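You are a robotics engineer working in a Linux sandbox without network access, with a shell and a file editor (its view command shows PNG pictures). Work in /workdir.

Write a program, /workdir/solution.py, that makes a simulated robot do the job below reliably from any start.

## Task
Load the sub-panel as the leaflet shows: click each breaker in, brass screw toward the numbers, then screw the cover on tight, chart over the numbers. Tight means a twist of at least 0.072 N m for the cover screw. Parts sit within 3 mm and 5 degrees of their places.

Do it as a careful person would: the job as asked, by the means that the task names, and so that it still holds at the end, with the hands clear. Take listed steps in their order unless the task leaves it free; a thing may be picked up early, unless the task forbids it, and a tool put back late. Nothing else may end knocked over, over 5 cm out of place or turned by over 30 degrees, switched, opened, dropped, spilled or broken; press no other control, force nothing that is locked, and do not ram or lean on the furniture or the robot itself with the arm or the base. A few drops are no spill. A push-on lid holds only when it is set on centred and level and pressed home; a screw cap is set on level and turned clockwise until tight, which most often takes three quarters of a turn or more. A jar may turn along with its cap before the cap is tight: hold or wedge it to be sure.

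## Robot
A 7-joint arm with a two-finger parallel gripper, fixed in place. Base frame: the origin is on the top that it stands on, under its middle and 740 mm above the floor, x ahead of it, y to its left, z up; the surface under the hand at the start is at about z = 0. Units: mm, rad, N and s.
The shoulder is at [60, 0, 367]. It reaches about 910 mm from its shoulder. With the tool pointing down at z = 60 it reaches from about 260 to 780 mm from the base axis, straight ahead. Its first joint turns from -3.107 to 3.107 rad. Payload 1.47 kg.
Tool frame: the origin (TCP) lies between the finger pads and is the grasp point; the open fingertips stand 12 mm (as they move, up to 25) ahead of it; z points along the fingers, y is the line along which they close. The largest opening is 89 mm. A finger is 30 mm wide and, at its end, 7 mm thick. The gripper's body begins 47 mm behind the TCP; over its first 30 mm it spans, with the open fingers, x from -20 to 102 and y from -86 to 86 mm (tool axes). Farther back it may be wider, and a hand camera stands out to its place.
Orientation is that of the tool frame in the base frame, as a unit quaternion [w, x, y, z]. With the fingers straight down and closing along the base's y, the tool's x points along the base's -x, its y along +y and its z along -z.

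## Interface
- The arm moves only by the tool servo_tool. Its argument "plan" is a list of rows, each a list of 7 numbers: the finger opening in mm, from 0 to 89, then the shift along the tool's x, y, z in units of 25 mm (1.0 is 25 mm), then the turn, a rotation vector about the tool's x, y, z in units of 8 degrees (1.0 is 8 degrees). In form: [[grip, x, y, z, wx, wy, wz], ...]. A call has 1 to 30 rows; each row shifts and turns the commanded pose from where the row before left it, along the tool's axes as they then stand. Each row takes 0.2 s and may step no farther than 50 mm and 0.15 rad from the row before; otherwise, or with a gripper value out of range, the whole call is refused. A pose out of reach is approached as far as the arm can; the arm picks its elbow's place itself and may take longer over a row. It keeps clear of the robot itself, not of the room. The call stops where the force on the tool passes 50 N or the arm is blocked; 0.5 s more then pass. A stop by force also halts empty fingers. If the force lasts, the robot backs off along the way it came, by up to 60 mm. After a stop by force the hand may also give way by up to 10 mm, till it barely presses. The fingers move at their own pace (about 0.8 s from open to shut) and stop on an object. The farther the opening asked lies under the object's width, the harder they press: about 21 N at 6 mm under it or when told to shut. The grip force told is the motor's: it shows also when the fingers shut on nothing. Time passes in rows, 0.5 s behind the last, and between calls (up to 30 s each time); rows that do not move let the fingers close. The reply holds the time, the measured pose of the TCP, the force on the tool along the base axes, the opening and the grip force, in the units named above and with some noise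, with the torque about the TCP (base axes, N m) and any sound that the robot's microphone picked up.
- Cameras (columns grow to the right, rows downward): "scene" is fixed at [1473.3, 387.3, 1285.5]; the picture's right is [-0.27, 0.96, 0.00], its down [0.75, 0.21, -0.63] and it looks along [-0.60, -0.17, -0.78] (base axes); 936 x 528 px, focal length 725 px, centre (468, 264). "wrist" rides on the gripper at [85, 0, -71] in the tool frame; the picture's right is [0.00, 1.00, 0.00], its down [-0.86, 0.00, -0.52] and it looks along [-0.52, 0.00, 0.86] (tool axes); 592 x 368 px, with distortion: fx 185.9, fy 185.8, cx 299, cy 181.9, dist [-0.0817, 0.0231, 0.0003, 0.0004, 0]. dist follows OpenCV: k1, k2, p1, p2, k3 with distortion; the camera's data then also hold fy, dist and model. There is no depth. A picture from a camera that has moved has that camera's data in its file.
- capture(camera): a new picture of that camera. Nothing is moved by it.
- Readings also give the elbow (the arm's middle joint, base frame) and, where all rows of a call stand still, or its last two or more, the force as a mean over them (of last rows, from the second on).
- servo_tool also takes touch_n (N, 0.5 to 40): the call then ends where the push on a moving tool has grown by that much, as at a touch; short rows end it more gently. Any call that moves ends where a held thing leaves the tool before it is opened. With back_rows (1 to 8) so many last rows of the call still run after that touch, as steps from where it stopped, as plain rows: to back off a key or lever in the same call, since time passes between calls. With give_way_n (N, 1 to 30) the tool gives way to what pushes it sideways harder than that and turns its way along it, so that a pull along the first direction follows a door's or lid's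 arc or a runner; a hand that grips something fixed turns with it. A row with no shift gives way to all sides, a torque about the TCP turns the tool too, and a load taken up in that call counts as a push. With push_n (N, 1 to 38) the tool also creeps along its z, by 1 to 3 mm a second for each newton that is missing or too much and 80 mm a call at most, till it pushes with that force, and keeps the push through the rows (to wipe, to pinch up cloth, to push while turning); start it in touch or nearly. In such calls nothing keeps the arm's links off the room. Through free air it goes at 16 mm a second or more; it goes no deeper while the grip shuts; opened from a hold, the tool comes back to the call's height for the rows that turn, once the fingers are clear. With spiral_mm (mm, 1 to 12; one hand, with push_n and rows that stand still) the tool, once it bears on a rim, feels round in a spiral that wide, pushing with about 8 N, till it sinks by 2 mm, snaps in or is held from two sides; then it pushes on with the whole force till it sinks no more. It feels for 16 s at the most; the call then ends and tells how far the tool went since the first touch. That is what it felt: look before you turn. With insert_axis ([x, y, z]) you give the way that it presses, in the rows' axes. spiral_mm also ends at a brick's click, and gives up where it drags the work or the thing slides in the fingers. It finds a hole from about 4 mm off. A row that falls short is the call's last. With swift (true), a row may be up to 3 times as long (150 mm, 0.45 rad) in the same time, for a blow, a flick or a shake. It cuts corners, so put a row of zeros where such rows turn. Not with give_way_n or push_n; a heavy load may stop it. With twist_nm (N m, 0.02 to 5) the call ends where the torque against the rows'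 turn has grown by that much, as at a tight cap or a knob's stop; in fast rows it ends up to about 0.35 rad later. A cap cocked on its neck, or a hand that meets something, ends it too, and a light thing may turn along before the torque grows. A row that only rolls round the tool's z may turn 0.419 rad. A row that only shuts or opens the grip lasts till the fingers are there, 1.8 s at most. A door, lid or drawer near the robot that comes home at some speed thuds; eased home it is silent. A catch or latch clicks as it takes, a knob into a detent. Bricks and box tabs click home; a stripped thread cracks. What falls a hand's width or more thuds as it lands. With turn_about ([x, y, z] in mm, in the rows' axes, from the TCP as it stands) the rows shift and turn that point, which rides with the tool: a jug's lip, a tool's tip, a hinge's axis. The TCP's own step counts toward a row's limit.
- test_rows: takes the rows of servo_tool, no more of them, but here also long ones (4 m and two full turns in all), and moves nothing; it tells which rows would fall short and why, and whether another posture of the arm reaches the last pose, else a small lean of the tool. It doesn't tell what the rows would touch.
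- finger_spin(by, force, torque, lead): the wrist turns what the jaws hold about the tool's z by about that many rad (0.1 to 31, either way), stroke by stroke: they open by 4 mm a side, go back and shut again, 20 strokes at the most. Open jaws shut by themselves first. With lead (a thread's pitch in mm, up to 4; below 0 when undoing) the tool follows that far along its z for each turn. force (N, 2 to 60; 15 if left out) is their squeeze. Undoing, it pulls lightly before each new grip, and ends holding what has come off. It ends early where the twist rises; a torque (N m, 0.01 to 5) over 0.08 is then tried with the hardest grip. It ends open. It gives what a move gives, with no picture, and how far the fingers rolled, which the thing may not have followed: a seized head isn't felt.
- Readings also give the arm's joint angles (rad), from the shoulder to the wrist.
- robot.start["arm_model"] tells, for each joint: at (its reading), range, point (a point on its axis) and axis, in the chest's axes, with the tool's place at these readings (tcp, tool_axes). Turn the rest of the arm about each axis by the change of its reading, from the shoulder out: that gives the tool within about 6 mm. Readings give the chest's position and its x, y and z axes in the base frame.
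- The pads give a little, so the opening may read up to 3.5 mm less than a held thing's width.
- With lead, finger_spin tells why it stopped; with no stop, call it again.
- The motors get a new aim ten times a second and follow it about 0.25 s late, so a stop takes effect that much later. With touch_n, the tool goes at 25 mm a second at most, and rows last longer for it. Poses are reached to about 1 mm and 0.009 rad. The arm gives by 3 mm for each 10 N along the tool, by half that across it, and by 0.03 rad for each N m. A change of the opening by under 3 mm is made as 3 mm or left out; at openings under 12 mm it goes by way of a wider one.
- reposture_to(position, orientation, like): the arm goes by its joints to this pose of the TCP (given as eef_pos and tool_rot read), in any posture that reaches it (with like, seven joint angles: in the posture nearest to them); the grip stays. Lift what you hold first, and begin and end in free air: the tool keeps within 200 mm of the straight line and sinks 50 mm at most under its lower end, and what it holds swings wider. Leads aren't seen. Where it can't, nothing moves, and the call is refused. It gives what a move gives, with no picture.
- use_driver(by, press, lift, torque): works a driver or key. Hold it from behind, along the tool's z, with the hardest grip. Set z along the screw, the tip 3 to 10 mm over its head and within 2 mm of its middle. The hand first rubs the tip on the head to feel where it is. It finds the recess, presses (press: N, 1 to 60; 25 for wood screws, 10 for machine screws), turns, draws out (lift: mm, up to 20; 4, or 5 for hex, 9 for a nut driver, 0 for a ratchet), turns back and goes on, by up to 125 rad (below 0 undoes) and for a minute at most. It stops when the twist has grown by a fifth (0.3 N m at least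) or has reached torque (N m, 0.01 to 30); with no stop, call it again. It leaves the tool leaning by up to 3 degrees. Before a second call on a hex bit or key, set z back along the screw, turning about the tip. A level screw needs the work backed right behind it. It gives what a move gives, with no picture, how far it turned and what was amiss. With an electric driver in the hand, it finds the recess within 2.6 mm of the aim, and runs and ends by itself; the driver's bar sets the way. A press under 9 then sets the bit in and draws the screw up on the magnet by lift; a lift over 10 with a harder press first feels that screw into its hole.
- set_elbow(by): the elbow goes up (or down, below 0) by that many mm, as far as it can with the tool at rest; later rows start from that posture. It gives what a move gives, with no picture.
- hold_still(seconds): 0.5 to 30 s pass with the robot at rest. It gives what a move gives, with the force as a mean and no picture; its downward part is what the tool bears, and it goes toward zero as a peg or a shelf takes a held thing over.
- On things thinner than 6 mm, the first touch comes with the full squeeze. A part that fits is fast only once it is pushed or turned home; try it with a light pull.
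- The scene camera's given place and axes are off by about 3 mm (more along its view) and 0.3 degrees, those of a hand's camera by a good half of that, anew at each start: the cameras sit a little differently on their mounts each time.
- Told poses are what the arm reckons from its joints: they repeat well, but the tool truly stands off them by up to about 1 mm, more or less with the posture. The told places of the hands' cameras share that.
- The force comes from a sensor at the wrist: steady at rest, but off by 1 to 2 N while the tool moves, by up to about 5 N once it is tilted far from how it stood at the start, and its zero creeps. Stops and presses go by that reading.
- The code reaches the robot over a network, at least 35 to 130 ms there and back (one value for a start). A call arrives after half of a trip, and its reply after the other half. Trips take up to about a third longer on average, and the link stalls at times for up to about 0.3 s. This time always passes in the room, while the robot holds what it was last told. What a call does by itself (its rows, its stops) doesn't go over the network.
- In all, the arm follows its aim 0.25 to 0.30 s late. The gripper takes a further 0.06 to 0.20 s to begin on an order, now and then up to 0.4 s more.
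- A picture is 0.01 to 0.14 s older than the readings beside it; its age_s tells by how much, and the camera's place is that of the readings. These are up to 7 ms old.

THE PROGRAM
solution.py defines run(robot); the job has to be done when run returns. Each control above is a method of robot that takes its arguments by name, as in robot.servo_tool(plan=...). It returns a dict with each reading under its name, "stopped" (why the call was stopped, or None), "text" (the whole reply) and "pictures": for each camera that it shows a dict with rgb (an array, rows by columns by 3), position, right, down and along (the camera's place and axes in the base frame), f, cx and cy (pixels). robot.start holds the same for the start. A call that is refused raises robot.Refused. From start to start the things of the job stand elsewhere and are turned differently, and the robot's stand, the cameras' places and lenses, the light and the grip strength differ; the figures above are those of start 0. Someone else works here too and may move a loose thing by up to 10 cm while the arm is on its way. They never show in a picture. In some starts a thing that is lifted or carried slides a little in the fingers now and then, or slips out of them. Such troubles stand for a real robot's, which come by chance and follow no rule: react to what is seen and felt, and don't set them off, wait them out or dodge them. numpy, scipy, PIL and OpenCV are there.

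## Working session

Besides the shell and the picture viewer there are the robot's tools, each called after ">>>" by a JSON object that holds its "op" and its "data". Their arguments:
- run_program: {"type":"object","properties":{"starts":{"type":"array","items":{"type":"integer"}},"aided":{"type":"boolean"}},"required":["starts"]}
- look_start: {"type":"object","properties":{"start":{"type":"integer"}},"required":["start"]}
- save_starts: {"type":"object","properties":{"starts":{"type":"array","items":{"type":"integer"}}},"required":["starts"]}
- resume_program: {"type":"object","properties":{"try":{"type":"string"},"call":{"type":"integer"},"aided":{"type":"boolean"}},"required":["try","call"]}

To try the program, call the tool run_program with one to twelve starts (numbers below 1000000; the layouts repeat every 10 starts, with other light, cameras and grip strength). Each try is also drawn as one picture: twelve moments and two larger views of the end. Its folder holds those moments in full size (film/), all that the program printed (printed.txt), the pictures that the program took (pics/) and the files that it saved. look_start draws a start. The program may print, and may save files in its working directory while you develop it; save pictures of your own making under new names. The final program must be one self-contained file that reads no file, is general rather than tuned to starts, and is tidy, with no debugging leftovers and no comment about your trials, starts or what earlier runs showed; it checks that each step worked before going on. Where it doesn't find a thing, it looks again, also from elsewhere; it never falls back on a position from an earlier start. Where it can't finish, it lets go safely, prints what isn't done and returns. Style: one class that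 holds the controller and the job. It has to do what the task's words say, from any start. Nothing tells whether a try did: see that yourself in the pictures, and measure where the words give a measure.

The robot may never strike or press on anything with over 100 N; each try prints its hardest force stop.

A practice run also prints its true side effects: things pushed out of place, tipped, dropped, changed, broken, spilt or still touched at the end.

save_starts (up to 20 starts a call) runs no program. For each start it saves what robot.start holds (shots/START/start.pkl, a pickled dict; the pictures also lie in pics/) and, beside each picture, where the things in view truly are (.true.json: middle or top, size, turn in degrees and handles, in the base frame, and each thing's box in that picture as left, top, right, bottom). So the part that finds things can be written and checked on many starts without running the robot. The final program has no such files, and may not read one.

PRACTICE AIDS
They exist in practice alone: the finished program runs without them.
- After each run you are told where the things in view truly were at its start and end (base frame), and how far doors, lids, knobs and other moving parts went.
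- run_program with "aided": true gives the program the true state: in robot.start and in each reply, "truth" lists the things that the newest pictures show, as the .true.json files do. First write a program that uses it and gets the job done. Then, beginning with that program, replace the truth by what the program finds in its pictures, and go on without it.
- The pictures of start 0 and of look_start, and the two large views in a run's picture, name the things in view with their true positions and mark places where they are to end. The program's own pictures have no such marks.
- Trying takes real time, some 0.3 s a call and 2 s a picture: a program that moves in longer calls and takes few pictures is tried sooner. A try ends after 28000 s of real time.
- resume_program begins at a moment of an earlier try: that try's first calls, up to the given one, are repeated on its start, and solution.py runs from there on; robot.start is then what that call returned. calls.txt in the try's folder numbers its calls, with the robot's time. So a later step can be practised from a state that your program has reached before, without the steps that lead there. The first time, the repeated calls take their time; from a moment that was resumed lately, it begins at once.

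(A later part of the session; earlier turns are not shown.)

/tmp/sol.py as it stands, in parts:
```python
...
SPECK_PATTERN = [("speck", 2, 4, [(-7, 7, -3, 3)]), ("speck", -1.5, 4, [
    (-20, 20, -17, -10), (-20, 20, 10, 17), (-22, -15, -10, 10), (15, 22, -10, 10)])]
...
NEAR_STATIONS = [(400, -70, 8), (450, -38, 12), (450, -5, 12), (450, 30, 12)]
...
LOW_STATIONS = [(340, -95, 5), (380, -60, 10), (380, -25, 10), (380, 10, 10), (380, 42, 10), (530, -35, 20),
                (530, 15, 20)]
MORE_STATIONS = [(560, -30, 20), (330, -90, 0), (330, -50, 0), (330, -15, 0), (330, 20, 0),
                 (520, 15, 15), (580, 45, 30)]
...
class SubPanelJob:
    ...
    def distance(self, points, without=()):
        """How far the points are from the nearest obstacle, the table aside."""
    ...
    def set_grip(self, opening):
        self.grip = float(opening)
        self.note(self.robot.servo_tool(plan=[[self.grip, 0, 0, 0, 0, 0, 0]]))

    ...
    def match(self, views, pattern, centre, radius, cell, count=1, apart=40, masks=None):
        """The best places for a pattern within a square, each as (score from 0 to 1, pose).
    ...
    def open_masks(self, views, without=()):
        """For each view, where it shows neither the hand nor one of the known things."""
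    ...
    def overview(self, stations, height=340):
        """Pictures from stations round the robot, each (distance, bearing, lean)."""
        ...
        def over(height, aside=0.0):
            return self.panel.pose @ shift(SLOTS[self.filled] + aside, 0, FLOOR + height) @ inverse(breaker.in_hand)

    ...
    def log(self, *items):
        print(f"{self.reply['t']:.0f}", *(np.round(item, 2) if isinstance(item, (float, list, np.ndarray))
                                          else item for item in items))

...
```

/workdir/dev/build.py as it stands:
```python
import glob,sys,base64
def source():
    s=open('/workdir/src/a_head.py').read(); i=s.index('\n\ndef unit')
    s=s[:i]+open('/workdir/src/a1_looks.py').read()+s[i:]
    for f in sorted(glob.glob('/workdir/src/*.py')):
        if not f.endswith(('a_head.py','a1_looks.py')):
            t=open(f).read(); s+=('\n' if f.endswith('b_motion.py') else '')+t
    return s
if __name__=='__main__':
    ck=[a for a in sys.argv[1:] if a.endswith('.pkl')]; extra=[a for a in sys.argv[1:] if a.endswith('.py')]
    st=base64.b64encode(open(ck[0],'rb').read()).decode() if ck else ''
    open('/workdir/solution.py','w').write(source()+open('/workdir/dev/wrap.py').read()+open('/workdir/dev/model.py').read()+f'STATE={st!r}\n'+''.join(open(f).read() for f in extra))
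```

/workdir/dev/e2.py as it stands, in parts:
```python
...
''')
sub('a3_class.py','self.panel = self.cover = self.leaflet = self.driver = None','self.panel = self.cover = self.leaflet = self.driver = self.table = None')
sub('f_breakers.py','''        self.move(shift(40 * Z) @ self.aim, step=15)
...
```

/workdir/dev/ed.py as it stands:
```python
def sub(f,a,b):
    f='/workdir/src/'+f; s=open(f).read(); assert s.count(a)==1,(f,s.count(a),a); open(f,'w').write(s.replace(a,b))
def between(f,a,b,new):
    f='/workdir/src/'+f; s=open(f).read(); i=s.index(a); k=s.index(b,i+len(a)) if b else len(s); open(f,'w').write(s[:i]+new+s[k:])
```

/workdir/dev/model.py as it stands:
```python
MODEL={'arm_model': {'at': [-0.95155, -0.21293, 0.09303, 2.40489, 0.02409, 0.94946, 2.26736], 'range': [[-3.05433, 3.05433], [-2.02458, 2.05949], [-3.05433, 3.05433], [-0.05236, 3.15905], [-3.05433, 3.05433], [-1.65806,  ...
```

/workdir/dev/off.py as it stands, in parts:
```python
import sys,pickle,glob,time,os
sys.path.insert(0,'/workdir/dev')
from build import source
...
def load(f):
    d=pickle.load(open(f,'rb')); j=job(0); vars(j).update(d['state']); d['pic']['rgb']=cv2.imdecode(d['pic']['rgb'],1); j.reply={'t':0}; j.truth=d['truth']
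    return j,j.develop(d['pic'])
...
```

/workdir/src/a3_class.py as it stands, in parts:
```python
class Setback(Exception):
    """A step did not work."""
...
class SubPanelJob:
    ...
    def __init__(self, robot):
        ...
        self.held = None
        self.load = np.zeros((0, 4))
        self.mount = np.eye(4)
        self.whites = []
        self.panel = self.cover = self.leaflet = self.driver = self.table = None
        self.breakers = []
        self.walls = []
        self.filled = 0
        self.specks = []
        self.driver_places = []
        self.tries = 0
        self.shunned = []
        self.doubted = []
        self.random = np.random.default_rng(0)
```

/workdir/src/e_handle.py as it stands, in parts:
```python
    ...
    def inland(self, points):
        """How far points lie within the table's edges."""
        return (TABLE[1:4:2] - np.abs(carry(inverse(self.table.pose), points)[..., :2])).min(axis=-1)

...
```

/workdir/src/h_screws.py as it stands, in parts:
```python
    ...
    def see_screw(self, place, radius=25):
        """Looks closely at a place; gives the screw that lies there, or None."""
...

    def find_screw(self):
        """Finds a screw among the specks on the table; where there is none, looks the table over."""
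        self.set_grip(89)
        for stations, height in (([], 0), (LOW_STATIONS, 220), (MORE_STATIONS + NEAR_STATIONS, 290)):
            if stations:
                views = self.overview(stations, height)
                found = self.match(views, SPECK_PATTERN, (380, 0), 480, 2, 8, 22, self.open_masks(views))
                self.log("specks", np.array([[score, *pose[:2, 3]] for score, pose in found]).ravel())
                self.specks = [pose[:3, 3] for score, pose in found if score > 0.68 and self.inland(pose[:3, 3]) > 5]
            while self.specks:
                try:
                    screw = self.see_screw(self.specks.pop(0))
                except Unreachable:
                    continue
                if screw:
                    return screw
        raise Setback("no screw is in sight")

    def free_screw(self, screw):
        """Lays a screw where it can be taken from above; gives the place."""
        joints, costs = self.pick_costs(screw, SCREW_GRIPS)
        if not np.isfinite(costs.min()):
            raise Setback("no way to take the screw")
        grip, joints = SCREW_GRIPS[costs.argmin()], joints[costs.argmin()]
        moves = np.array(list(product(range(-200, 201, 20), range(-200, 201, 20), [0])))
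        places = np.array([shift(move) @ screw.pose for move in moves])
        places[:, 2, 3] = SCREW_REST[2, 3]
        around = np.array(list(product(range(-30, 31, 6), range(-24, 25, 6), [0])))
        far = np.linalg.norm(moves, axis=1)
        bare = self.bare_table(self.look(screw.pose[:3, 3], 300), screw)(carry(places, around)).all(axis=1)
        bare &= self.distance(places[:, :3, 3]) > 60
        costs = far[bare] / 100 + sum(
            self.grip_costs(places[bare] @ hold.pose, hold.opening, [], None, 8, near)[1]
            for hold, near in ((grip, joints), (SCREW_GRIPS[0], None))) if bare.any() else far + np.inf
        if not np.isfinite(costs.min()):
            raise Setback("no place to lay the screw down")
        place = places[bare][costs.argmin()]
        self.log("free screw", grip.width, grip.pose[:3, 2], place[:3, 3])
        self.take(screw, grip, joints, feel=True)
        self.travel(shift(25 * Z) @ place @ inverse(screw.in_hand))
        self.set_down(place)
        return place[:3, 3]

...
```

```bash
cd /workdir/dev; cat > /tmp/e3.py <<'EOF'
import sys; sys.path.insert(0,'/workdir/dev')
from ed import *
between('h_screws.py','    def find_screw(self):','    def free_screw','''    def find_specks(self, views):
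        """The places most like a screw. Those at known things, or looked at in vain, rank lower."""
        ranked = []
        for score, pose in self.match(views, SPECK_PATTERN, (380, 0), 480, 2, 30, 22, self.open_masks(views)):
            place = pose[:3, 3]
            if score > 0.68 and self.inland(place) > 5:
                doubts = sum(np.linalg.norm(place - blank) < 20 for blank in self.blanks)
                doubts += self.distance(place + np.outer([4, 40, 80], Z)).min() < 15
                ranked.append((0.12 * doubts - score, place))
        return [place for _, place in sorted(ranked, key=lambda pair: pair[0])[:8]]

    def find_screw(self):
        """Finds a screw among the specks on the table; where there is none, looks the table over."""
        self.set_grip(89)
        for stations, height in (([], 0), (LOW_STATIONS, 220), (MORE_STATIONS + NEAR_STATIONS, 290)):
            if stations:
                self.specks = self.find_specks(self.overview(stations, height))
                self.log("specks", np.array(self.specks).ravel())
            while self.specks:
                place = self.specks.pop(0)
                with suppress(Unreachable):
                    screw = self.see_screw(place)
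                    if screw:
                        return screw
                self.blanks.append(place)
        raise Setback("no screw is in sight")

''')
sub('a3_class.py','''        self.specks = []
''','''        self.specks = []
        self.blanks = []
''')
EOF
python3 /tmp/e3.py
cat > t41.py <<'EOF'
from off import *
d='/workdir/runs/059_start144'
vs=[]
for n in (773,776,779,782,785,789,793):
    j,v=load(f'{d}/v{n:04d}.pkl'); vs.append(v)
j.blanks=[]
t=time.time(); s=j.find_specks(vs); print(np.array(s)[:,:2].tolist(), time.time()-t)
j.blanks=s[1:5]
print(np.array(j.find_specks(vs))[:,:2].tolist())
EOF
./py t41.py; cat ../src/e_handle.py; for s in 140; do awk '$1>=125 && $1<=232' ../runs/059_start$s/log.txt | cut -c1-170; done
```

```text
[[234.0, 214.0], [192.0, 216.0], [168.0, 218.0], [324.0, 158.0], [356.0, 72.0], [372.0, 54.0], [126.0, 220.0], [266.0, 212.0]] 1.5893948078155518
[[234.0, 214.0], [372.0, 54.0], [126.0, 220.0], [266.0, 212.0], [192.0, 216.0], [168.0, 218.0], [20.0, -110.0], [-2.0, -110.0]]

    # ---------------------------------------------------------------------------------- handling

    def grip_costs(self, poses, opening, without, load=None, least=2.0, near=None):
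        """Postures and costs for coming to the tool poses along the fingers with that opening."""
        room = np.min([self.hand_room(poses @ shift(-back * Z), opening, without, None if back else load)
                       for back in (0, 22, RUN_UP)], axis=0)
        joints, costs = np.zeros((len(poses), 7)), np.full(len(poses), np.inf)
        free = (room > least) & (carry(poses, hand_balls(opening - 13)[:18, :3])[..., 2].min(axis=1) > 2.5)
        for pose in self.shunned:
            free &= np.abs(inverse(pose) @ poses - np.eye(4))[:, :3].max(axis=1) @ [50, 50, 50, 1] > 30
        if free.any():
            joints[free], strain = self.postures(poses[free], near)
            before, reached = self.solve(poses[free] @ shift(-RUN_UP * Z), joints[free])
            reached &= (np.abs(before - joints[free]).max(axis=1) < 0.7) & (self.arm_room(before) > 12)
            reached &= self.solve(shift(35 * Z) @ poses[free], joints[free])[1]
            strain += 2 * ~self.solve(shift(150 * Z) @ poses[free] @ shift(-RUN_UP * Z), before)[1]
            joints[free] = before
            costs[free] = np.where(reached, strain + 8 / (room[free] + 2), np.inf)
        return joints, costs

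    def pick_costs(self, thing, grips, without=()):
        """Postures and costs for taking a thing with each of the grips.

        A tighter fit will do for a thing that has fallen askew, and after setbacks.
        """
        joints, costs = np.zeros((len(grips), 7)), np.zeros(len(grips))
        least = -1.0 if getattr(thing, "rest", None) == "askew" else max(2.0 - self.tries, -1.0)
        for opening in {grip.opening for grip in grips}:
            some = [k for k, grip in enumerate(grips) if grip.opening == opening]
            poses = np.array([thing.pose @ grips[k].pose for k in some])
            joints[some], costs[some] = self.grip_costs(poses, opening, [thing, *without], least=least)
        return joints, costs + [grip.cost for grip in grips] + self.jitter(len(grips))

    def take(self, thing, grip, joints, slack=0.0, feel=False):
        """Comes to a thing along the fingers and shuts them on it.

        The fingers may touch down too early by slack; with feel, they go down till they do.
        """
        pose = thing.pose @ grip.pose
        self.set_grip(grip.opening)
        self.shunned.append(pose)
        self.travel(pose @ shift(-RUN_UP * Z), joints)
        for aside in (0, 1.3, -1.3)[:3 if slack else 1]:
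            goal = pose @ shift(aside * Y)
            if slack:
                self.move(goal @ shift(-18 * Z), step=12, touch=5)
                self.settle(goal @ shift(-18 * Z))
            if not self.move(goal, step=2 if slack else 12, touch=3 if slack else 5):
                self.settle(goal, within=0.8)
                break
            self.log("met", (inverse(goal) @ self.pose)[:3, 3])
            if np.linalg.norm(self.pose[:3, 3] - goal[:3, 3]) < max(slack, 3):
                break
        else:
            raise Setback("the fingers met something")
        thing.pose = goal @ inverse(grip.pose)
        if feel and self.move(shift(-6 * Z) @ self.aim, step=0.8, touch=2):
            thing.pose = shift((self.pose[2, 3] - pose[2, 3] + 2.5) * Z) @ thing.pose
            self.log("felt", self.pose[2, 3] - pose[2, 3] + 2.5)
        self.set_grip(0)
        if abs(self.opening - grip.width + 0.3) > min(3, grip.width / 6):
            self.log("width", self.opening)
            self.set_grip(grip.opening)
            raise Setback("the fingers shut on the wrong width")
        self.shunned.pop()
        thing.grip, thing.origin, self.held = grip, thing.pose, thing
        self.keep(inverse(self.pose) @ thing.pose)

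    def keep(self, pose):
        """Notes how the held thing sits in the tool frame."""
        self.held.in_hand = pose
        self.load = box_balls(self.held.boxes, 12.5, pose)

    def holding(self):
        """Whether the opening still tells of the thing that was taken."""
        width = self.held.grip.width if self.held else 0
        return abs(self.opening - width + 0.3) < min(4, width / 5)

    def release(self, back=RUN_UP):
        """Opens the fingers and draws them back."""
        thing = self.held
        thing.pose = self.pose @ thing.in_hand
        self.set_grip(thing.grip.opening)
        self.held, self.load = None, np.zeros((0, 4))
        self.draw_back(back)

    def set_down(self, pose, above=25.0, early=10.0):
        """Lowers the held thing onto what lies under the pose, which it may meet so early, and lets go."""
        tool = pose @ inverse(self.held.in_hand)
        self.move(shift(above * Z) @ tool, step=15)
        if not self.move(shift(10 * Z) @ tool, step=10, touch=4):
            self.move(shift(-5 * Z) @ tool, step=1.5, touch=2.5)
        self.log("down", self.pose[2, 3] - tool[2, 3])
        if self.pose[2, 3] - tool[2, 3] > early:
            raise Setback("something lies in the way")
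        self.release()

    def put_back(self):
        """Takes the held thing back to where it came from."""
        self.travel(shift(25 * Z) @ self.held.origin @ inverse(self.held.in_hand))
        self.set_down(self.held.origin)

    def inland(self, points):
        """How far points lie within the table's edges."""
        return (TABLE[1:4:2] - np.abs(carry(inverse(self.table.pose), points)[..., :2])).min(axis=-1)

    def bare_table(self, view, thing):
        """A test of which table points the view shows bare, or covered by that thing alone."""
        line = np.arange(-400, 401, 4.0)
        origin = carry(thing.pose, [0, 0, 0]) * [1, 1, 0]
        ground = origin + np.dstack([*np.meshgrid(line, line), np.zeros((len(line),) * 2)])
        pixels = self.project(view, ground)
        wood = sample(view.hues["wood"] * view.free, pixels) > 0.6
        own = hidden(self.eye(view), ground.reshape(-1, 3) - Z, thing.pose,
                     np.add(thing.boxes, [-9, 9] * 3)).reshape(wood.shape)
        bare = np.uint8(wood & (sample(view.hues["speck"], pixels) < 0.25))
        near = bare * (cv2.dilate(np.uint8(own), np.ones((15, 15))) > 0)
        if near.any():
            bare |= own & (cv2.fillConvexPoly(0 * bare, cv2.convexHull(cv2.findNonZero(near)), 1) > 0)
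        return lambda points: sample(np.float32(bare), (points - origin)[..., :2] / 4 + 100) > 0.99
127 t199 inspect yellow lying 0.97 0.04 [-0.53 -2.09  0.  ]
127 t199 set upright 60.0 42 [ 443.59 -108.29]
133 t209 met [ 0.66  1.05 -4.11]
133 t209 SETBACK the fingers met something
159 t239 again 0.9 [0.6  0.92 0.  ]
159 t239 again 0.87 [ 0.06  0.16 -0.07]
159 t239 breakers 8 of 8
162 t255 inspect yellow lying 0.97 0.54 [ 0.06 -1.84  0.  ]
162 t255 set lying 90.0 75 [424.06 -56.14]
168 t266 carry True 20.0 17 0.0 0.03 46.9
169 t268 SETBACK the arm was stopped: the held thing left the tool; the commanded pose is now the measured one
192 t294 again 0.91 [0.73 0.94 0.  ]
192 t294 again 0.87 [-0.04  0.2   0.18]
192 t294 breakers 8 of 8
195 t309 inspect yellow lying 0.77 0.07 [-0.93 -1.14  0.  ]
195 t309 inspect blue upright 0.92 1.0 [-0.99 -1.04  0.  ]
195 t309 set upright 55.0 75 [367.99   5.71]
201 t319 carry True 20.0 68 0.0 0.67 116.31
207 t335 held 0.9 [0.33 0.15 0.55]
210 t340 down 0.64
218 t352 inspect blue lying 0.9 0.38 [-0.37 -1.14  0.  ]
218 t352 inspect yellow upright 1.0 1.96 [ 0.95  0.42 -0.  ]
218 t352 inspect blue upright 0.92 1.73 [-0.32 -1.63 -0.  ]
224 t362 carry True 20.0 38 1.0 0.22 187.7
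225 t363 SETBACK the arm was stopped: the held thing left the tool; the commanded pose is now the measured one
227 t365 SETBACK the arm was stopped: stopped in row 1: the held thing left the tool; the commanded pose is now the measured one
```

```bash
cd /workdir/dev; python3 final.py; cp ../solution.py final_v2.py; wc -l ../solution.py; grep -n "self.log\|checkpoint\|truth\|open(\|pickle\|print(" ../solution.py; grep -n "^class \|^def " ../solution.py | wc -l; grep -n "^class " ../solution.py; grep -n "#" ../solution.py | cut -c1-150
```

```text
unused names []
2036 lines
2036 ../solution.py
2013:                print(f"While withdrawing the hand: {setback}.")
2028:                print(f"Stopped, as {setback}. Not done: {'; '.join(name for name, *_ in steps[count:])}.")
2031:            print("The sub-panel is loaded and its cover is screwed on tight.")
31
380:class Setback(Exception):
384:class Unreachable(Setback):
388:class SubPanelJob:
18:# The robot: its first joint's axis, the camera in the tool frame, and its own stand.
27:TIGHT = 0.16  # N m; the job asks for 0.072 at least.
29:# Table frame: x along it, away from the robot. Walls stand behind the robot and the leaflet.
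33:# Panel frame: x from slot 1 to slot 10, the numbers on the -y side, z up from the table.
43:# Breaker frame: as the panel's when seated, from the middle of its foot. Body, head, toggle.
46:# Cover frame: as the panel's when screwed on, from the middle of its upper face.
51:# Leaflet frame: x along the board's lower edge, y up the leaning board, z out of its face.
54:# Screw frame: x toward the tip, from the middle of the head.
57:# Driver frame: x toward the tip, from the middle of the handle, which is a little oval.
61:# How things look. Parts are painted boxes for edge fits; patterns are for finding (see match).
112:# Where the hand goes to see the table: distance from the robot, bearing and lean in degrees.
269:# A breaker's frame in that of its pattern, for each way that it can rest; the leaflet's likewise.
375:# Offsets at which a hole or a recess is felt for, the nearest first.
424:    # ------------------------------------------------------------------ kinematics and clearance
534:    # ------------------------------------------------------------------------------------ motion
757:    # ------------------------------------------------------------------------------------- sight
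924:    # ------------------------------------------------------------------------- finding the things
1191:    # ---------------------------------------------------------------------------------- handling
1308:    # ---------------------------------------------------------------------------------- breakers
1505:    # ------------------------------------------------------------------------------------- cover
1606:        # The plate sways, and droops if it slides in the fingers: the farther from them, the more.
1641:    # ------------------------------------------------------------------------------------ screws
1791:    # ------------------------------------------------------------------------------------ driver
1801:        # The bands show on the handle's top, not at its axis.
1963:    # ----------------------------------------------------------------------------------- the job
```

>>> {"op": "run_program", "data": {"starts": [150,151,152,153,154,155,156,157,158,159]}}

```text
start 150: the program ran to its end; ended at 2188 s after 1193 calls; force stops 0; side effects: none; picture: runs/060_start150/film.png
truly, at the start (base frame, mm): grey sub-panel middle [605.0, 89.0, 33.0], turned 45.0 degrees; sub-panel cover middle [741.0, 437.0, 29.0], turned 119.0 degrees; twenty amp breaker middle [294.0, -316.0, 12.0], turned -46.0 degrees; ground fault breaker middle [362.0, -12.0, 12.0], turned 56.0 degrees; ground fault breaker middle [339.0, 141.0, 12.0], turned 40.0 degrees; fifteen amp breaker middle [460.0, 206.0, 12.0], turned 157.0 degrees; twenty amp breaker middle [530.0, -163.0, 12.0], turned 58.0 degrees; fifteen amp breaker middle [357.0, -209.0, 12.0], turned -41.0 degrees; ground fault breaker middle [185.0, -74.0, 37.0], turned -30.0 degrees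; fifteen amp breaker middle [268.0, 62.0, 12.0], turned 53.0 degrees; twenty amp breaker middle [463.0, -264.0, 12.0], turned 166.0 degrees; fifteen amp breaker middle [343.0, -111.0, 37.0], turned 43.0 degrees; cover screw middle [436.0, -345.0, 4.0], turned -75.0 degrees; cover screw middle [408.0, 82.0, 4.0], turned 0.0 degrees; cross screwdriver middle [727.0, -30.0, 15.0], turned 51.0 degrees
truly, at the end (base frame, mm): grey sub-panel middle [605.0, 88.0, 33.0], turned 45.0 degrees; sub-panel cover middle [605.0, 89.0, 79.0], turned 45.0 degrees; twenty amp breaker middle [668.0, 151.0, 53.0], turned 45.0 degrees; ground fault breaker middle [560.0, 43.0, 53.0], turned 45.0 degrees; ground fault breaker middle [632.0, 115.0, 53.0], turned 45.0 degrees; fifteen amp breaker middle [614.0, 97.0, 53.0], turned 45.0 degrees; twenty amp breaker middle [596.0, 79.0, 53.0], turned 45.0 degrees; fifteen amp breaker middle [650.0, 133.0, 53.0], turned 45.0 degrees; ground fault breaker middle [542.0, 25.0, 53.0], turned 45.0 degrees; fifteen amp breaker middle [686.0, 169.0, 53.0], turned 45.0 degrees; twenty amp breaker middle [524.0, 8.0, 53.0], turned 45.0 degrees; fifteen amp breaker middle [578.0, 61.0, 53.0], turned 45.0 degrees; cover screw middle [670.0, 23.0, 63.0], turned -133.0 degrees
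The sub-panel is loaded and its cover is screwed on tight.

start 151: the program ran to its end; ended at 2032 s after 1185 calls; force stops 0; side effects: none; picture: runs/060_start151/film.png
truly, at the start (base frame, mm): grey sub-panel middle [576.0, 122.0, 33.0], turned 45.0 degrees; sub-panel cover middle [741.0, 464.0, 29.0], turned 154.0 degrees; twenty amp breaker middle [301.0, -309.0, 12.0], turned 114.0 degrees; ground fault breaker middle [335.0, 136.0, 12.0], turned -14.0 degrees; ground fault breaker middle [459.0, -141.0, 12.0], turned -6.0 degrees; fifteen amp breaker middle [295.0, 29.0, 12.0], turned -134.0 degrees; twenty amp breaker middle [294.0, -142.0, 12.0], turned -121.0 degrees; fifteen amp breaker middle [501.0, -211.0, 12.0], turned -21.0 degrees; ground fault breaker middle [379.0, -45.0, 12.0], turned 98.0 degrees; fifteen amp breaker middle [407.0, 221.0, 12.0], turned -42.0 degrees; twenty amp breaker middle [434.0, -279.0, 12.0], turned 157.0 degrees; fifteen amp breaker middle [207.0, -191.0, 12.0], turned -160.0 degrees; cross screwdriver middle [661.0, -36.0, 15.0], turned 42.0 degrees
truly, at the end (base frame, mm): grey sub-panel middle [576.0, 122.0, 33.0], turned 45.0 degrees; sub-panel cover middle [575.0, 122.0, 79.0], turned 45.0 degrees; twenty amp breaker middle [495.0, 41.0, 53.0], turned 45.0 degrees; ground fault breaker middle [603.0, 149.0, 53.0], turned 45.0 degrees; ground fault breaker middle [531.0, 77.0, 53.0], turned 45.0 degrees; fifteen amp breaker middle [549.0, 95.0, 53.0], turned 45.0 degrees; twenty amp breaker middle [567.0, 113.0, 53.0], turned 45.0 degrees; fifteen amp breaker middle [621.0, 167.0, 53.0], turned 45.0 degrees; ground fault breaker middle [513.0, 59.0, 53.0], turned 45.0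 degrees; fifteen amp breaker middle [657.0, 203.0, 53.0], turned 45.0 degrees; twenty amp breaker middle [639.0, 185.0, 53.0], turned 45.0 degrees; fifteen amp breaker middle [585.0, 131.0, 53.0], turned 45.0 degrees; cover screw middle [641.0, 57.0, 63.0], turned -155.0 degrees
The sub-panel is loaded and its cover is screwed on tight.

start 152: the program ran to its end; ended at 1815 s after 1035 calls; force stops 0; side effects: none; picture: runs/060_start152/film.png
truly, at the start (base frame, mm): grey sub-panel middle [534.0, -184.0, 33.0], turned 95.0 degrees; sub-panel cover middle [895.0, -140.0, 26.0], turned -66.0 degrees; twenty amp breaker middle [4.0, -406.0, 12.0], turned 94.0 degrees; ground fault breaker middle [131.0, -453.0, 12.0], turned -86.0 degrees; ground fault breaker middle [331.0, -164.0, 12.0], turned -37.0 degrees; fifteen amp breaker middle [201.0, -140.0, 37.0], turned 0.0 degrees; twenty amp breaker middle [196.0, -43.0, 12.0], turned 3.0 degrees; fifteen amp breaker middle [217.0, -337.0, 12.0], turned 175.0 degrees; ground fault breaker middle [211.0, -234.0, 12.0], turned 178.0 degrees; fifteen amp breaker middle [331.0, -282.0, 12.0], turned 125.0 degrees; twenty amp breaker middle [108.0, -328.0, 37.0], turned 91.0 degrees; fifteen amp breaker middle [295.0, -401.0, 12.0], turned 2.0 degrees; cover screw middle [76.0, -205.0, 4.0], turned -54.0 degrees; cover screw middle [29.0, -321.0, 4.0], turned 131.0 degrees; cross screwdriver middle [473.0, -404.0, 15.0], turned 7.0 degrees
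truly, at the end (base frame, mm): grey sub-panel middle [534.0, -184.0, 33.0], turned 95.0 degrees; sub-panel cover middle [534.0, -184.0, 79.0], turned 95.0 degrees; twenty amp breaker middle [535.0, -196.0, 53.0], turned 95.0 degrees; ground fault breaker middle [540.0, -247.0, 53.0], turned 95.0 degrees; ground fault breaker middle [531.0, -146.0, 53.0], turned 95.0 degrees; fifteen amp breaker middle [538.0, -222.0, 53.0], turned 95.0 degrees; twenty amp breaker middle [527.0, -95.0, 53.0], turned 95.0 degrees; fifteen amp breaker middle [529.0, -120.0, 53.0], turned 95.0 degrees; ground fault breaker middle [542.0, -272.0, 53.0], turned 95.0 degrees; fifteen amp breaker middle [524.0, -70.0, 53.0], turned 95.0 degrees; twenty amp breaker middle [544.0, -298.0, 53.0], turned 95.0 degrees; fifteen amp breaker middle [533.0, -171.0, 53.0], turned 95.0 degrees; cover screw middle [626.0, -176.0, 63.0], turned 46.0 degrees; cross screwdriver middle [473.0, -404.0, 15.0], turned 7.0 degrees
The sub-panel is loaded and its cover is screwed on tight.

start 153: the program ran to its end; ended at 1863 s after 1041 calls; force stops 0; side effects: none; picture: runs/060_start153/film.png
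truly, at the start (base frame, mm): grey sub-panel middle [605.0, 18.0, 33.0], turned 45.0 degrees; sub-panel cover middle [812.0, 270.0, 29.0], turned -58.0 degrees; twenty amp breaker middle [510.0, -275.0, 12.0], turned -71.0 degrees; ground fault breaker middle [326.0, -431.0, 12.0], turned -120.0 degrees; ground fault breaker middle [354.0, -70.0, 12.0], turned -60.0 degrees; fifteen amp breaker middle [216.0, -258.0, 37.0], turned 130.0 degrees; twenty amp breaker middle [440.0, 138.0, 12.0], turned 77.0 degrees; fifteen amp breaker middle [289.0, -316.0, 12.0], turned -51.0 degrees; ground fault breaker middle [444.0, -151.0, 12.0], turned -24.0 degrees; fifteen amp breaker middle [339.0, 62.0, 12.0], turned 105.0 degrees; twenty amp breaker middle [450.0, -382.0, 12.0], turned -84.0 degrees; fifteen amp breaker middle [326.0, -214.0, 12.0], turned -38.0 degrees; cover screw middle [360.0, -275.0, 4.0], turned 46.0 degrees; cover screw middle [397.0, 5.0, 4.0], turned -72.0 degrees
truly, at the end (base frame, mm): grey sub-panel middle [605.0, 18.0, 33.0], turned 45.0 degrees; sub-panel cover middle [605.0, 18.0, 79.0], turned 45.0 degrees; twenty amp breaker middle [524.0, -63.0, 53.0], turned 45.0 degrees; ground fault breaker middle [542.0, -45.0, 53.0], turned 45.0 degrees; ground fault breaker middle [632.0, 45.0, 53.0], turned 45.0 degrees; fifteen amp breaker middle [578.0, -9.0, 53.0], turned 45.0 degrees; twenty amp breaker middle [668.0, 81.0, 53.0], turned 45.0 degrees; fifteen amp breaker middle [650.0, 63.0, 53.0], turned 45.0 degrees; ground fault breaker middle [560.0, -27.0, 53.0], turned 45.0 degrees; fifteen amp breaker middle [614.0, 27.0, 53.0], turned 45.0 degrees; twenty amp breaker middle [596.0, 9.0, 53.0], turned 45.0 degrees; fifteen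 amp breaker middle [686.0, 98.0, 53.0], turned 45.0 degrees; cover screw middle [670.0, -47.0, 63.0], turned -158.0 degrees
The sub-panel is loaded and its cover is screwed on tight.

start 154: the program ran to its end; ended at 2135 s after 1245 calls; force stops 0; side effects: none; picture: runs/060_start154/film.png
truly, at the start (base frame, mm): grey sub-panel middle [573.0, 119.0, 33.0], turned 44.0 degrees; sub-panel cover middle [756.0, 476.0, 29.0], turned 44.0 degrees; twenty amp breaker middle [357.0, -172.0, 12.0], turned -21.0 degrees; ground fault breaker middle [260.0, 35.0, 12.0], turned -55.0 degrees; ground fault breaker middle [213.0, -181.0, 12.0], turned 135.0 degrees; fifteen amp breaker middle [545.0, -181.0, 12.0], turned 171.0 degrees; twenty amp breaker middle [465.0, -92.0, 12.0], turned -134.0 degrees; fifteen amp breaker middle [437.0, -143.0, 37.0], turned 43.0 degrees; ground fault breaker middle [472.0, 278.0, 12.0], turned 179.0 degrees; fifteen amp breaker middle [380.0, -20.0, 12.0], turned -93.0 degrees; twenty amp breaker middle [256.0, -293.0, 12.0], turned 67.0 degrees; fifteen amp breaker middle [295.0, -83.0, 12.0], turned -115.0 degrees; cover screw middle [320.0, -161.0, 4.0], turned 163.0 degrees; cover screw middle [323.0, 156.0, 4.0], turned -24.0 degrees
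truly, at the end (base frame, mm): grey sub-panel middle [574.0, 119.0, 33.0], turned 44.0 degrees; sub-panel cover middle [574.0, 119.0, 79.0], turned 44.0 degrees; twenty amp breaker middle [638.0, 180.0, 53.0], turned 44.0 degrees; ground fault breaker middle [601.0, 145.0, 53.0], turned 44.0 degrees; ground fault breaker middle [509.0, 57.0, 53.0], turned 44.0 degrees; fifteen amp breaker middle [583.0, 128.0, 53.0], turned 44.0 degrees; twenty amp breaker middle [564.0, 110.0, 53.0], turned 44.0 degrees; fifteen amp breaker middle [546.0, 92.0, 53.0], turned 44.0 degrees; ground fault breaker middle [528.0, 75.0, 53.0], turned 44.0 degrees; fifteen amp breaker middle [656.0, 198.0, 53.0], turned 44.0 degrees; twenty amp breaker middle [491.0, 40.0, 53.0], turned 44.0 degrees; fifteen amp breaker middle [619.0, 163.0, 53.0], turned 44.0 degrees; cover screw middle [637.0, 52.0, 63.0], turned -141.0 degrees
The sub-panel is loaded and its cover is screwed on tight.

start 155: the program ran to its end; ended at 2132 s after 1248 calls; force stops 0; side effects: none; picture: runs/060_start155/film.png
truly, at the start (base frame, mm): grey sub-panel middle [605.0, 18.0, 33.0], turned 45.0 degrees; sub-panel cover middle [749.0, 326.0, 29.0], turned -46.0 degrees; twenty amp breaker middle [352.0, -429.0, 12.0], turned -29.0 degrees; ground fault breaker middle [348.0, -80.0, 12.0], turned 35.0 degrees; ground fault breaker middle [523.0, -220.0, 12.0], turned -58.0 degrees; fifteen amp breaker middle [365.0, 57.0, 12.0], turned -159.0 degrees; twenty amp breaker middle [473.0, -348.0, 12.0], turned -48.0 degrees; fifteen amp breaker middle [281.0, -356.0, 12.0], turned 49.0 degrees; ground fault breaker middle [564.0, 250.0, 12.0], turned 46.0 degrees; fifteen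 amp breaker middle [489.0, 187.0, 12.0], turned 54.0 degrees; twenty amp breaker middle [429.0, -272.0, 12.0], turned 132.0 degrees; fifteen amp breaker middle [349.0, -241.0, 12.0], turned 121.0 degrees; cover screw middle [180.0, -256.0, 4.0], turned -9.0 degrees; cover screw middle [413.0, 87.0, 4.0], turned -174.0 degrees
truly, at the end (base frame, mm): grey sub-panel middle [605.0, 18.0, 33.0], turned 45.0 degrees; sub-panel cover middle [605.0, 18.0, 79.0], turned 45.0 degrees; twenty amp breaker middle [524.0, -63.0, 53.0], turned 45.0 degrees; ground fault breaker middle [542.0, -45.0, 53.0], turned 45.0 degrees; ground fault breaker middle [631.0, 45.0, 53.0], turned 45.0 degrees; fifteen amp breaker middle [685.0, 99.0, 53.0], turned 45.0 degrees; twenty amp breaker middle [667.0, 81.0, 53.0], turned 45.0 degrees; fifteen amp breaker middle [578.0, -9.0, 53.0], turned 45.0 degrees; ground fault breaker middle [560.0, -27.0, 53.0], turned 45.0 degrees; fifteen amp breaker middle [649.0, 63.0, 53.0], turned 45.0 degrees; twenty amp breaker middle [596.0, 9.0, 53.0], turned 45.0 degrees; fifteen amp breaker middle [614.0, 27.0, 53.0], turned 45.0 degrees; cover screw middle [670.0, -47.0, 63.0], turned 152.0 degrees; cross screwdriver middle [682.0, -120.0, 15.0], turned 41.0 degrees
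The sub-panel is loaded and its cover is screwed on tight.

start 156: the program ran to its end; ended at 1865 s after 1057 calls; force stops 0; side effects: none; picture: runs/060_start156/film.png
truly, at the start (base frame, mm): grey sub-panel middle [603.0, 31.0, 33.0], turned 43.0 degrees; sub-panel cover middle [792.0, 365.0, 29.0], turned 153.0 degrees; twenty amp breaker middle [512.0, -278.0, 12.0], turned 16.0 degrees; ground fault breaker middle [246.0, -252.0, 12.0], turned 144.0 degrees; ground fault breaker middle [476.0, -163.0, 37.0], turned 119.0 degrees; fifteen amp breaker middle [338.0, 26.0, 12.0], turned 94.0 degrees; twenty amp breaker middle [349.0, -464.0, 12.0], turned 53.0 degrees; fifteen amp breaker middle [417.0, -108.0, 12.0], turned 35.0 degrees; ground fault breaker middle [503.0, 195.0, 12.0], turned -75.0 degrees; fifteen amp breaker middle [217.0, -49.0, 12.0], turned -95.0 degrees; twenty amp breaker middle [444.0, -358.0, 12.0], turned -11.0 degrees; fifteen amp breaker middle [390.0, -231.0, 12.0], turned 121.0 degrees; cover screw middle [325.0, -375.0, 4.0], turned 61.0 degrees; cross screwdriver middle [700.0, -116.0, 15.0], turned 59.0 degrees; leaflet middle [320.0, 269.0, 133.0], turned 41.0 degrees
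truly, at the end (base frame, mm): grey sub-panel middle [603.0, 31.0, 33.0], turned 43.0 degrees; sub-panel cover middle [603.0, 31.0, 79.0], turned 43.0 degrees; twenty amp breaker middle [594.0, 23.0, 53.0], turned 43.0 degrees; ground fault breaker middle [557.0, -12.0, 53.0], turned 43.0 degrees; ground fault breaker middle [538.0, -29.0, 53.0], turned 43.0 degrees; fifteen amp breaker middle [613.0, 40.0, 53.0], turned 43.0 degrees; twenty amp breaker middle [669.0, 92.0, 53.0], turned 43.0 degrees; fifteen amp breaker middle [650.0, 74.0, 53.0], turned 43.0 degrees; ground fault breaker middle [631.0, 57.0, 53.0], turned 43.0 degrees; fifteen amp breaker middle [687.0, 109.0, 53.0], turned 43.0 degrees; twenty amp breaker middle [520.0, -47.0, 53.0], turned 43.0 degrees; fifteen amp breaker middle [576.0, 5.0, 53.0], turned 43.0 degrees; cover screw middle [666.0, -36.0, 63.0], turned -143.0 degrees
The sub-panel is loaded and its cover is screwed on tight.

start 157: the program ran to its end; ended at 1814 s after 1000 calls; force stops 0; side effects: none; picture: runs/060_start157/film.png
truly, at the start (base frame, mm): grey sub-panel middle [600.0, 30.0, 33.0], turned 42.0 degrees; sub-panel cover middle [833.0, 232.0, 29.0], turned 131.0 degrees; twenty amp breaker middle [439.0, -351.0, 12.0], turned 99.0 degrees; ground fault breaker middle [294.0, -276.0, 37.0], turned 50.0 degrees; ground fault breaker middle [547.0, -203.0, 37.0], turned 52.0 degrees; fifteen amp breaker middle [442.0, -145.0, 12.0], turned 36.0 degrees; twenty amp breaker middle [279.0, 20.0, 12.0], turned 52.0 degrees; fifteen amp breaker middle [472.0, -249.0, 37.0], turned 43.0 degrees; ground fault breaker middle [531.0, 241.0, 12.0], turned -11.0 degrees; fifteen amp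 breaker middle [263.0, -323.0, 12.0], turned 52.0 degrees; twenty amp breaker middle [538.0, -301.0, 12.0], turned 13.0 degrees; fifteen amp breaker middle [346.0, -197.0, 12.0], turned -85.0 degrees; cover screw middle [413.0, 58.0, 4.0], turned -159.0 degrees; cover screw middle [333.0, -363.0, 4.0], turned -164.0 degrees; leaflet middle [305.0, 271.0, 133.0], turned 46.0 degrees; cross screwdriver middle [673.0, -111.0, 15.0], turned 42.0 degrees
truly, at the end (base frame, mm): grey sub-panel middle [601.0, 30.0, 33.0], turned 42.0 degrees; sub-panel cover middle [601.0, 30.0, 79.0], turned 42.0 degrees; twenty amp breaker middle [516.0, -47.0, 53.0], turned 42.0 degrees; ground fault breaker middle [554.0, -13.0, 53.0], turned 42.0 degrees; ground fault breaker middle [535.0, -30.0, 53.0], turned 42.0 degrees; fifteen amp breaker middle [685.0, 107.0, 53.0], turned 42.0 degrees; twenty amp breaker middle [667.0, 90.0, 53.0], turned 42.0 degrees; fifteen amp breaker middle [573.0, 5.0, 53.0], turned 42.0 degrees; ground fault breaker middle [629.0, 55.0, 53.0], turned 42.0 degrees; fifteen amp breaker middle [610.0, 38.0, 53.0], turned 42.0 degrees; twenty amp breaker middle [591.0, 21.0, 53.0], turned 42.0 degrees; fifteen amp breaker middle [648.0, 72.0, 53.0], turned 42.0 degrees; cover screw middle [663.0, -38.0, 63.0], turned -130.0 degrees; cross screwdriver middle [675.0, -110.0, 15.0], turned 42.0 degrees
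The sub-panel is loaded and its cover is screwed on tight.

start 158: the program ran to its end; ended at 2161 s after 1199 calls; force stops 0; side effects: none; picture: runs/060_start158/film.png
truly, at the start (base frame, mm): grey sub-panel middle [614.0, 119.0, 33.0], turned -44.0 degrees; sub-panel cover middle [817.0, 369.0, 28.0], turned -69.0 degrees; twenty amp breaker middle [360.0, -431.0, 12.0], turned 105.0 degrees; ground fault breaker middle [576.0, -258.0, 12.0], turned -72.0 degrees; ground fault breaker middle [343.0, -240.0, 12.0], turned -86.0 degrees; fifteen amp breaker middle [292.0, -51.0, 37.0], turned 24.0 degrees; twenty amp breaker middle [447.0, -358.0, 12.0], turned 43.0 degrees; fifteen amp breaker middle [511.0, -253.0, 12.0], turned 107.0 degrees; ground fault breaker middle [248.0, -330.0, 12.0], turned -123.0 degrees; fifteen amp breaker middle [425.0, -138.0, 12.0], turned 16.0 degrees; twenty amp breaker middle [568.0, -82.0, 12.0], turned -42.0 degrees; fifteen amp breaker middle [474.0, 6.0, 12.0], turned 76.0 degrees; cover screw middle [345.0, 104.0, 4.0], turned -150.0 degrees
truly, at the end (base frame, mm): grey sub-panel middle [615.0, 118.0, 33.0], turned -44.0 degrees; sub-panel cover middle [614.0, 118.0, 79.0], turned -44.0 degrees; twenty amp breaker middle [679.0, 57.0, 53.0], turned -44.0 degrees; ground fault breaker middle [642.0, 92.0, 53.0], turned -44.0 degrees; ground fault breaker middle [551.0, 180.0, 53.0], turned -44.0 degrees; fifteen amp breaker middle [587.0, 145.0, 53.0], turned -44.0 degrees; twenty amp breaker middle [532.0, 197.0, 53.0], turned -44.0 degrees; fifteen amp breaker middle [661.0, 74.0, 53.0], turned -44.0 degrees; ground fault breaker middle [569.0, 162.0, 53.0], turned -44.0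 degrees; fifteen amp breaker middle [697.0, 39.0, 53.0], turned -44.0 degrees; twenty amp breaker middle [606.0, 127.0, 53.0], turned -44.0 degrees; fifteen amp breaker middle [624.0, 110.0, 53.0], turned -44.0 degrees; cover screw middle [678.0, 185.0, 63.0], turned 94.0 degrees
The sub-panel is loaded and its cover is screwed on tight.

start 159: the program ran to its end; ended at 2155 s after 1223 calls; force stops 1, the hardest at 50 N; side effects: none; picture: runs/060_start159/film.png
truly, at the start (base frame, mm): grey sub-panel middle [534.0, 88.0, 33.0], turned 45.0 degrees; sub-panel cover middle [795.0, 377.0, 26.0], turned 123.0 degrees; twenty amp breaker middle [278.0, -340.0, 12.0], turned -122.0 degrees; ground fault breaker middle [128.0, -190.0, 12.0], turned -123.0 degrees; ground fault breaker middle [518.0, -191.0, 12.0], turned 81.0 degrees; fifteen amp breaker middle [305.0, -200.0, 12.0], turned -133.0 degrees; twenty amp breaker middle [298.0, -41.0, 12.0], turned -81.0 degrees; fifteen amp breaker middle [339.0, 128.0, 12.0], turned -48.0 degrees; ground fault breaker middle [195.0, 42.0, 12.0], turned -98.0 degrees; fifteen amp breaker middle [452.0, 252.0, 12.0], turned 133.0 degrees; twenty amp breaker middle [431.0, -264.0, 12.0], turned 112.0 degrees; fifteen amp breaker middle [398.0, -104.0, 12.0], turned 147.0 degrees; cover screw middle [391.0, -201.0, 4.0], turned 32.0 degrees; cross screwdriver middle [659.0, -26.0, 15.0], turned 53.0 degrees
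truly, at the end (base frame, mm): grey sub-panel middle [534.0, 89.0, 33.0], turned 45.0 degrees; sub-panel cover middle [533.0, 89.0, 79.0], turned 45.0 degrees; twenty amp breaker middle [453.0, 8.0, 53.0], turned 45.0 degrees; ground fault breaker middle [489.0, 44.0, 53.0], turned 45.0 degrees; ground fault breaker middle [471.0, 26.0, 53.0], turned 45.0 degrees; fifteen amp breaker middle [507.0, 62.0, 53.0], turned 45.0 degrees; twenty amp breaker middle [597.0, 151.0, 53.0], turned 45.0 degrees; fifteen amp breaker middle [543.0, 98.0, 53.0], turned 45.0 degrees; ground fault breaker middle [561.0, 116.0, 53.0], turned 45.0 degrees; fifteen amp breaker middle [579.0, 133.0, 53.0], turned 45.0 degrees; twenty amp breaker middle [525.0, 79.0, 53.0], turned 45.0 degrees; fifteen amp breaker middle [615.0, 169.0, 53.0], turned 45.0 degrees
The sub-panel is loaded and its cover is screwed on tight.
```

```bash
cd /workdir/runs; ls 060_start159 | head; head -5 060_start159/calls.txt; grep -n -i "force\|stop" 060_start159/calls.txt | head; cat 060_start159/printed.txt; awk '{print $4}' 060_start159/calls.txt | sort | uniq -c; grep finger_spin 060_start159/calls.txt
```

```text
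calls.txt
film
film.png
pics
printed.txt
solution.py
1 1.2 s servo_tool
2 3.8 s reposture_to
3 5.3 s reposture_to
4 6.2 s servo_tool
5 7.3 s hold_still
The sub-panel is loaded and its cover is screwed on tight.
    113 capture
      6 finger_spin
    120 hold_still
    217 reposture_to
    758 servo_tool
      8 set_elbow
1013 1638.1 s finger_spin
1032 1720.8 s finger_spin
1054 1758.1 s finger_spin
1084 1863.1 s finger_spin
1106 1958.9 s finger_spin
1123 2004.2 s finger_spin
```

View /workdir/runs/060_start159/film.png

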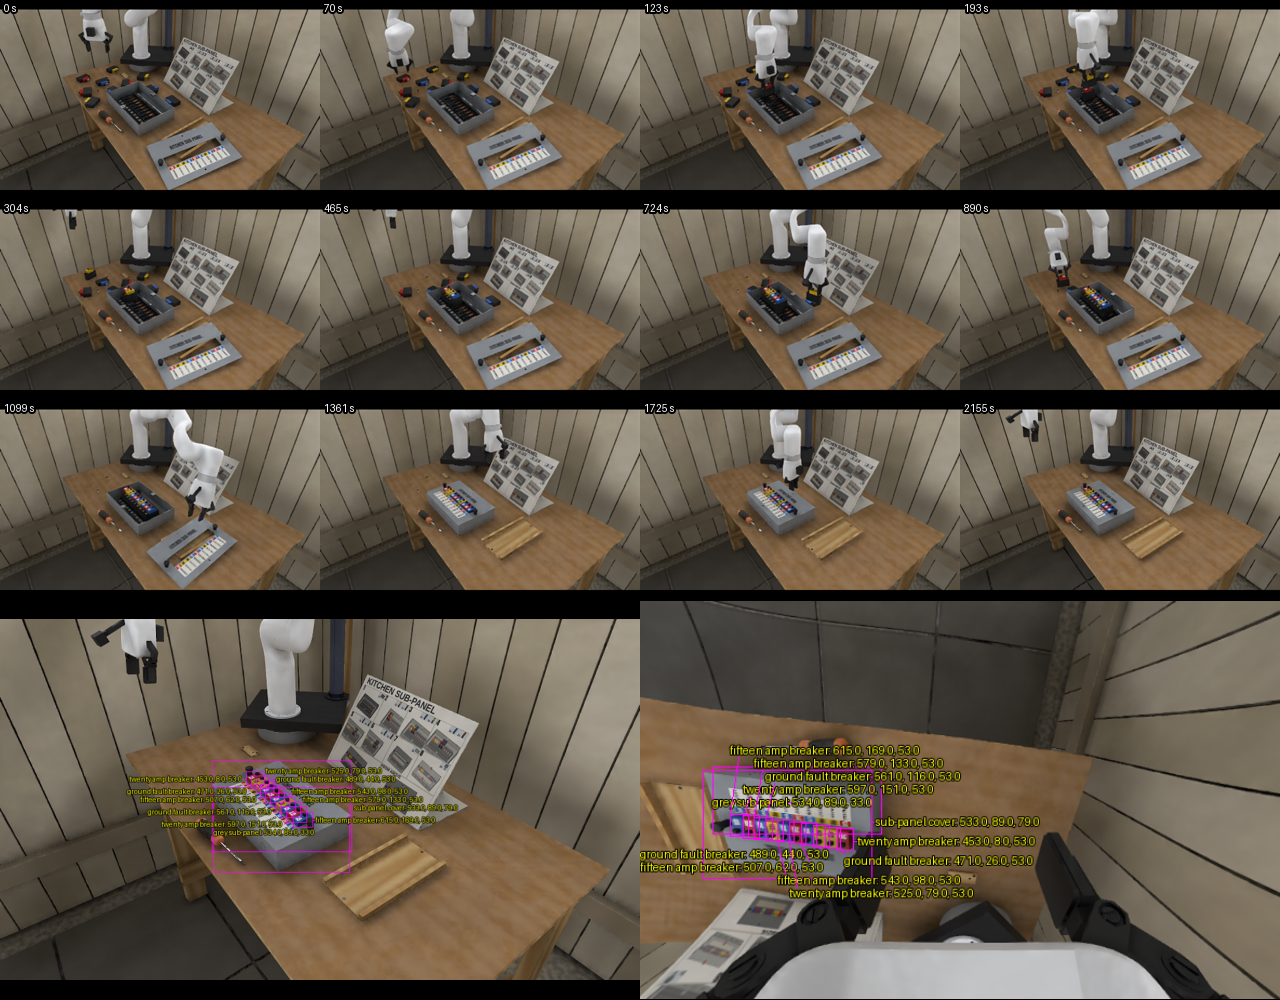

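```bash
cd /workdir/dev; python3 build.py; awk '{d=$2-p; p=$2; if ($4=="servo_tool" || $4=="reposture_to") if (d>7.5) printf "%s:%s(%.0f) ", $1,$4,d}' ../runs/060_start159/calls.txt | cut -c1-1500
```

```text
22:reposture_to(10) 34:reposture_to(17) 196:reposture_to(15) 300:reposture_to(14) 
```

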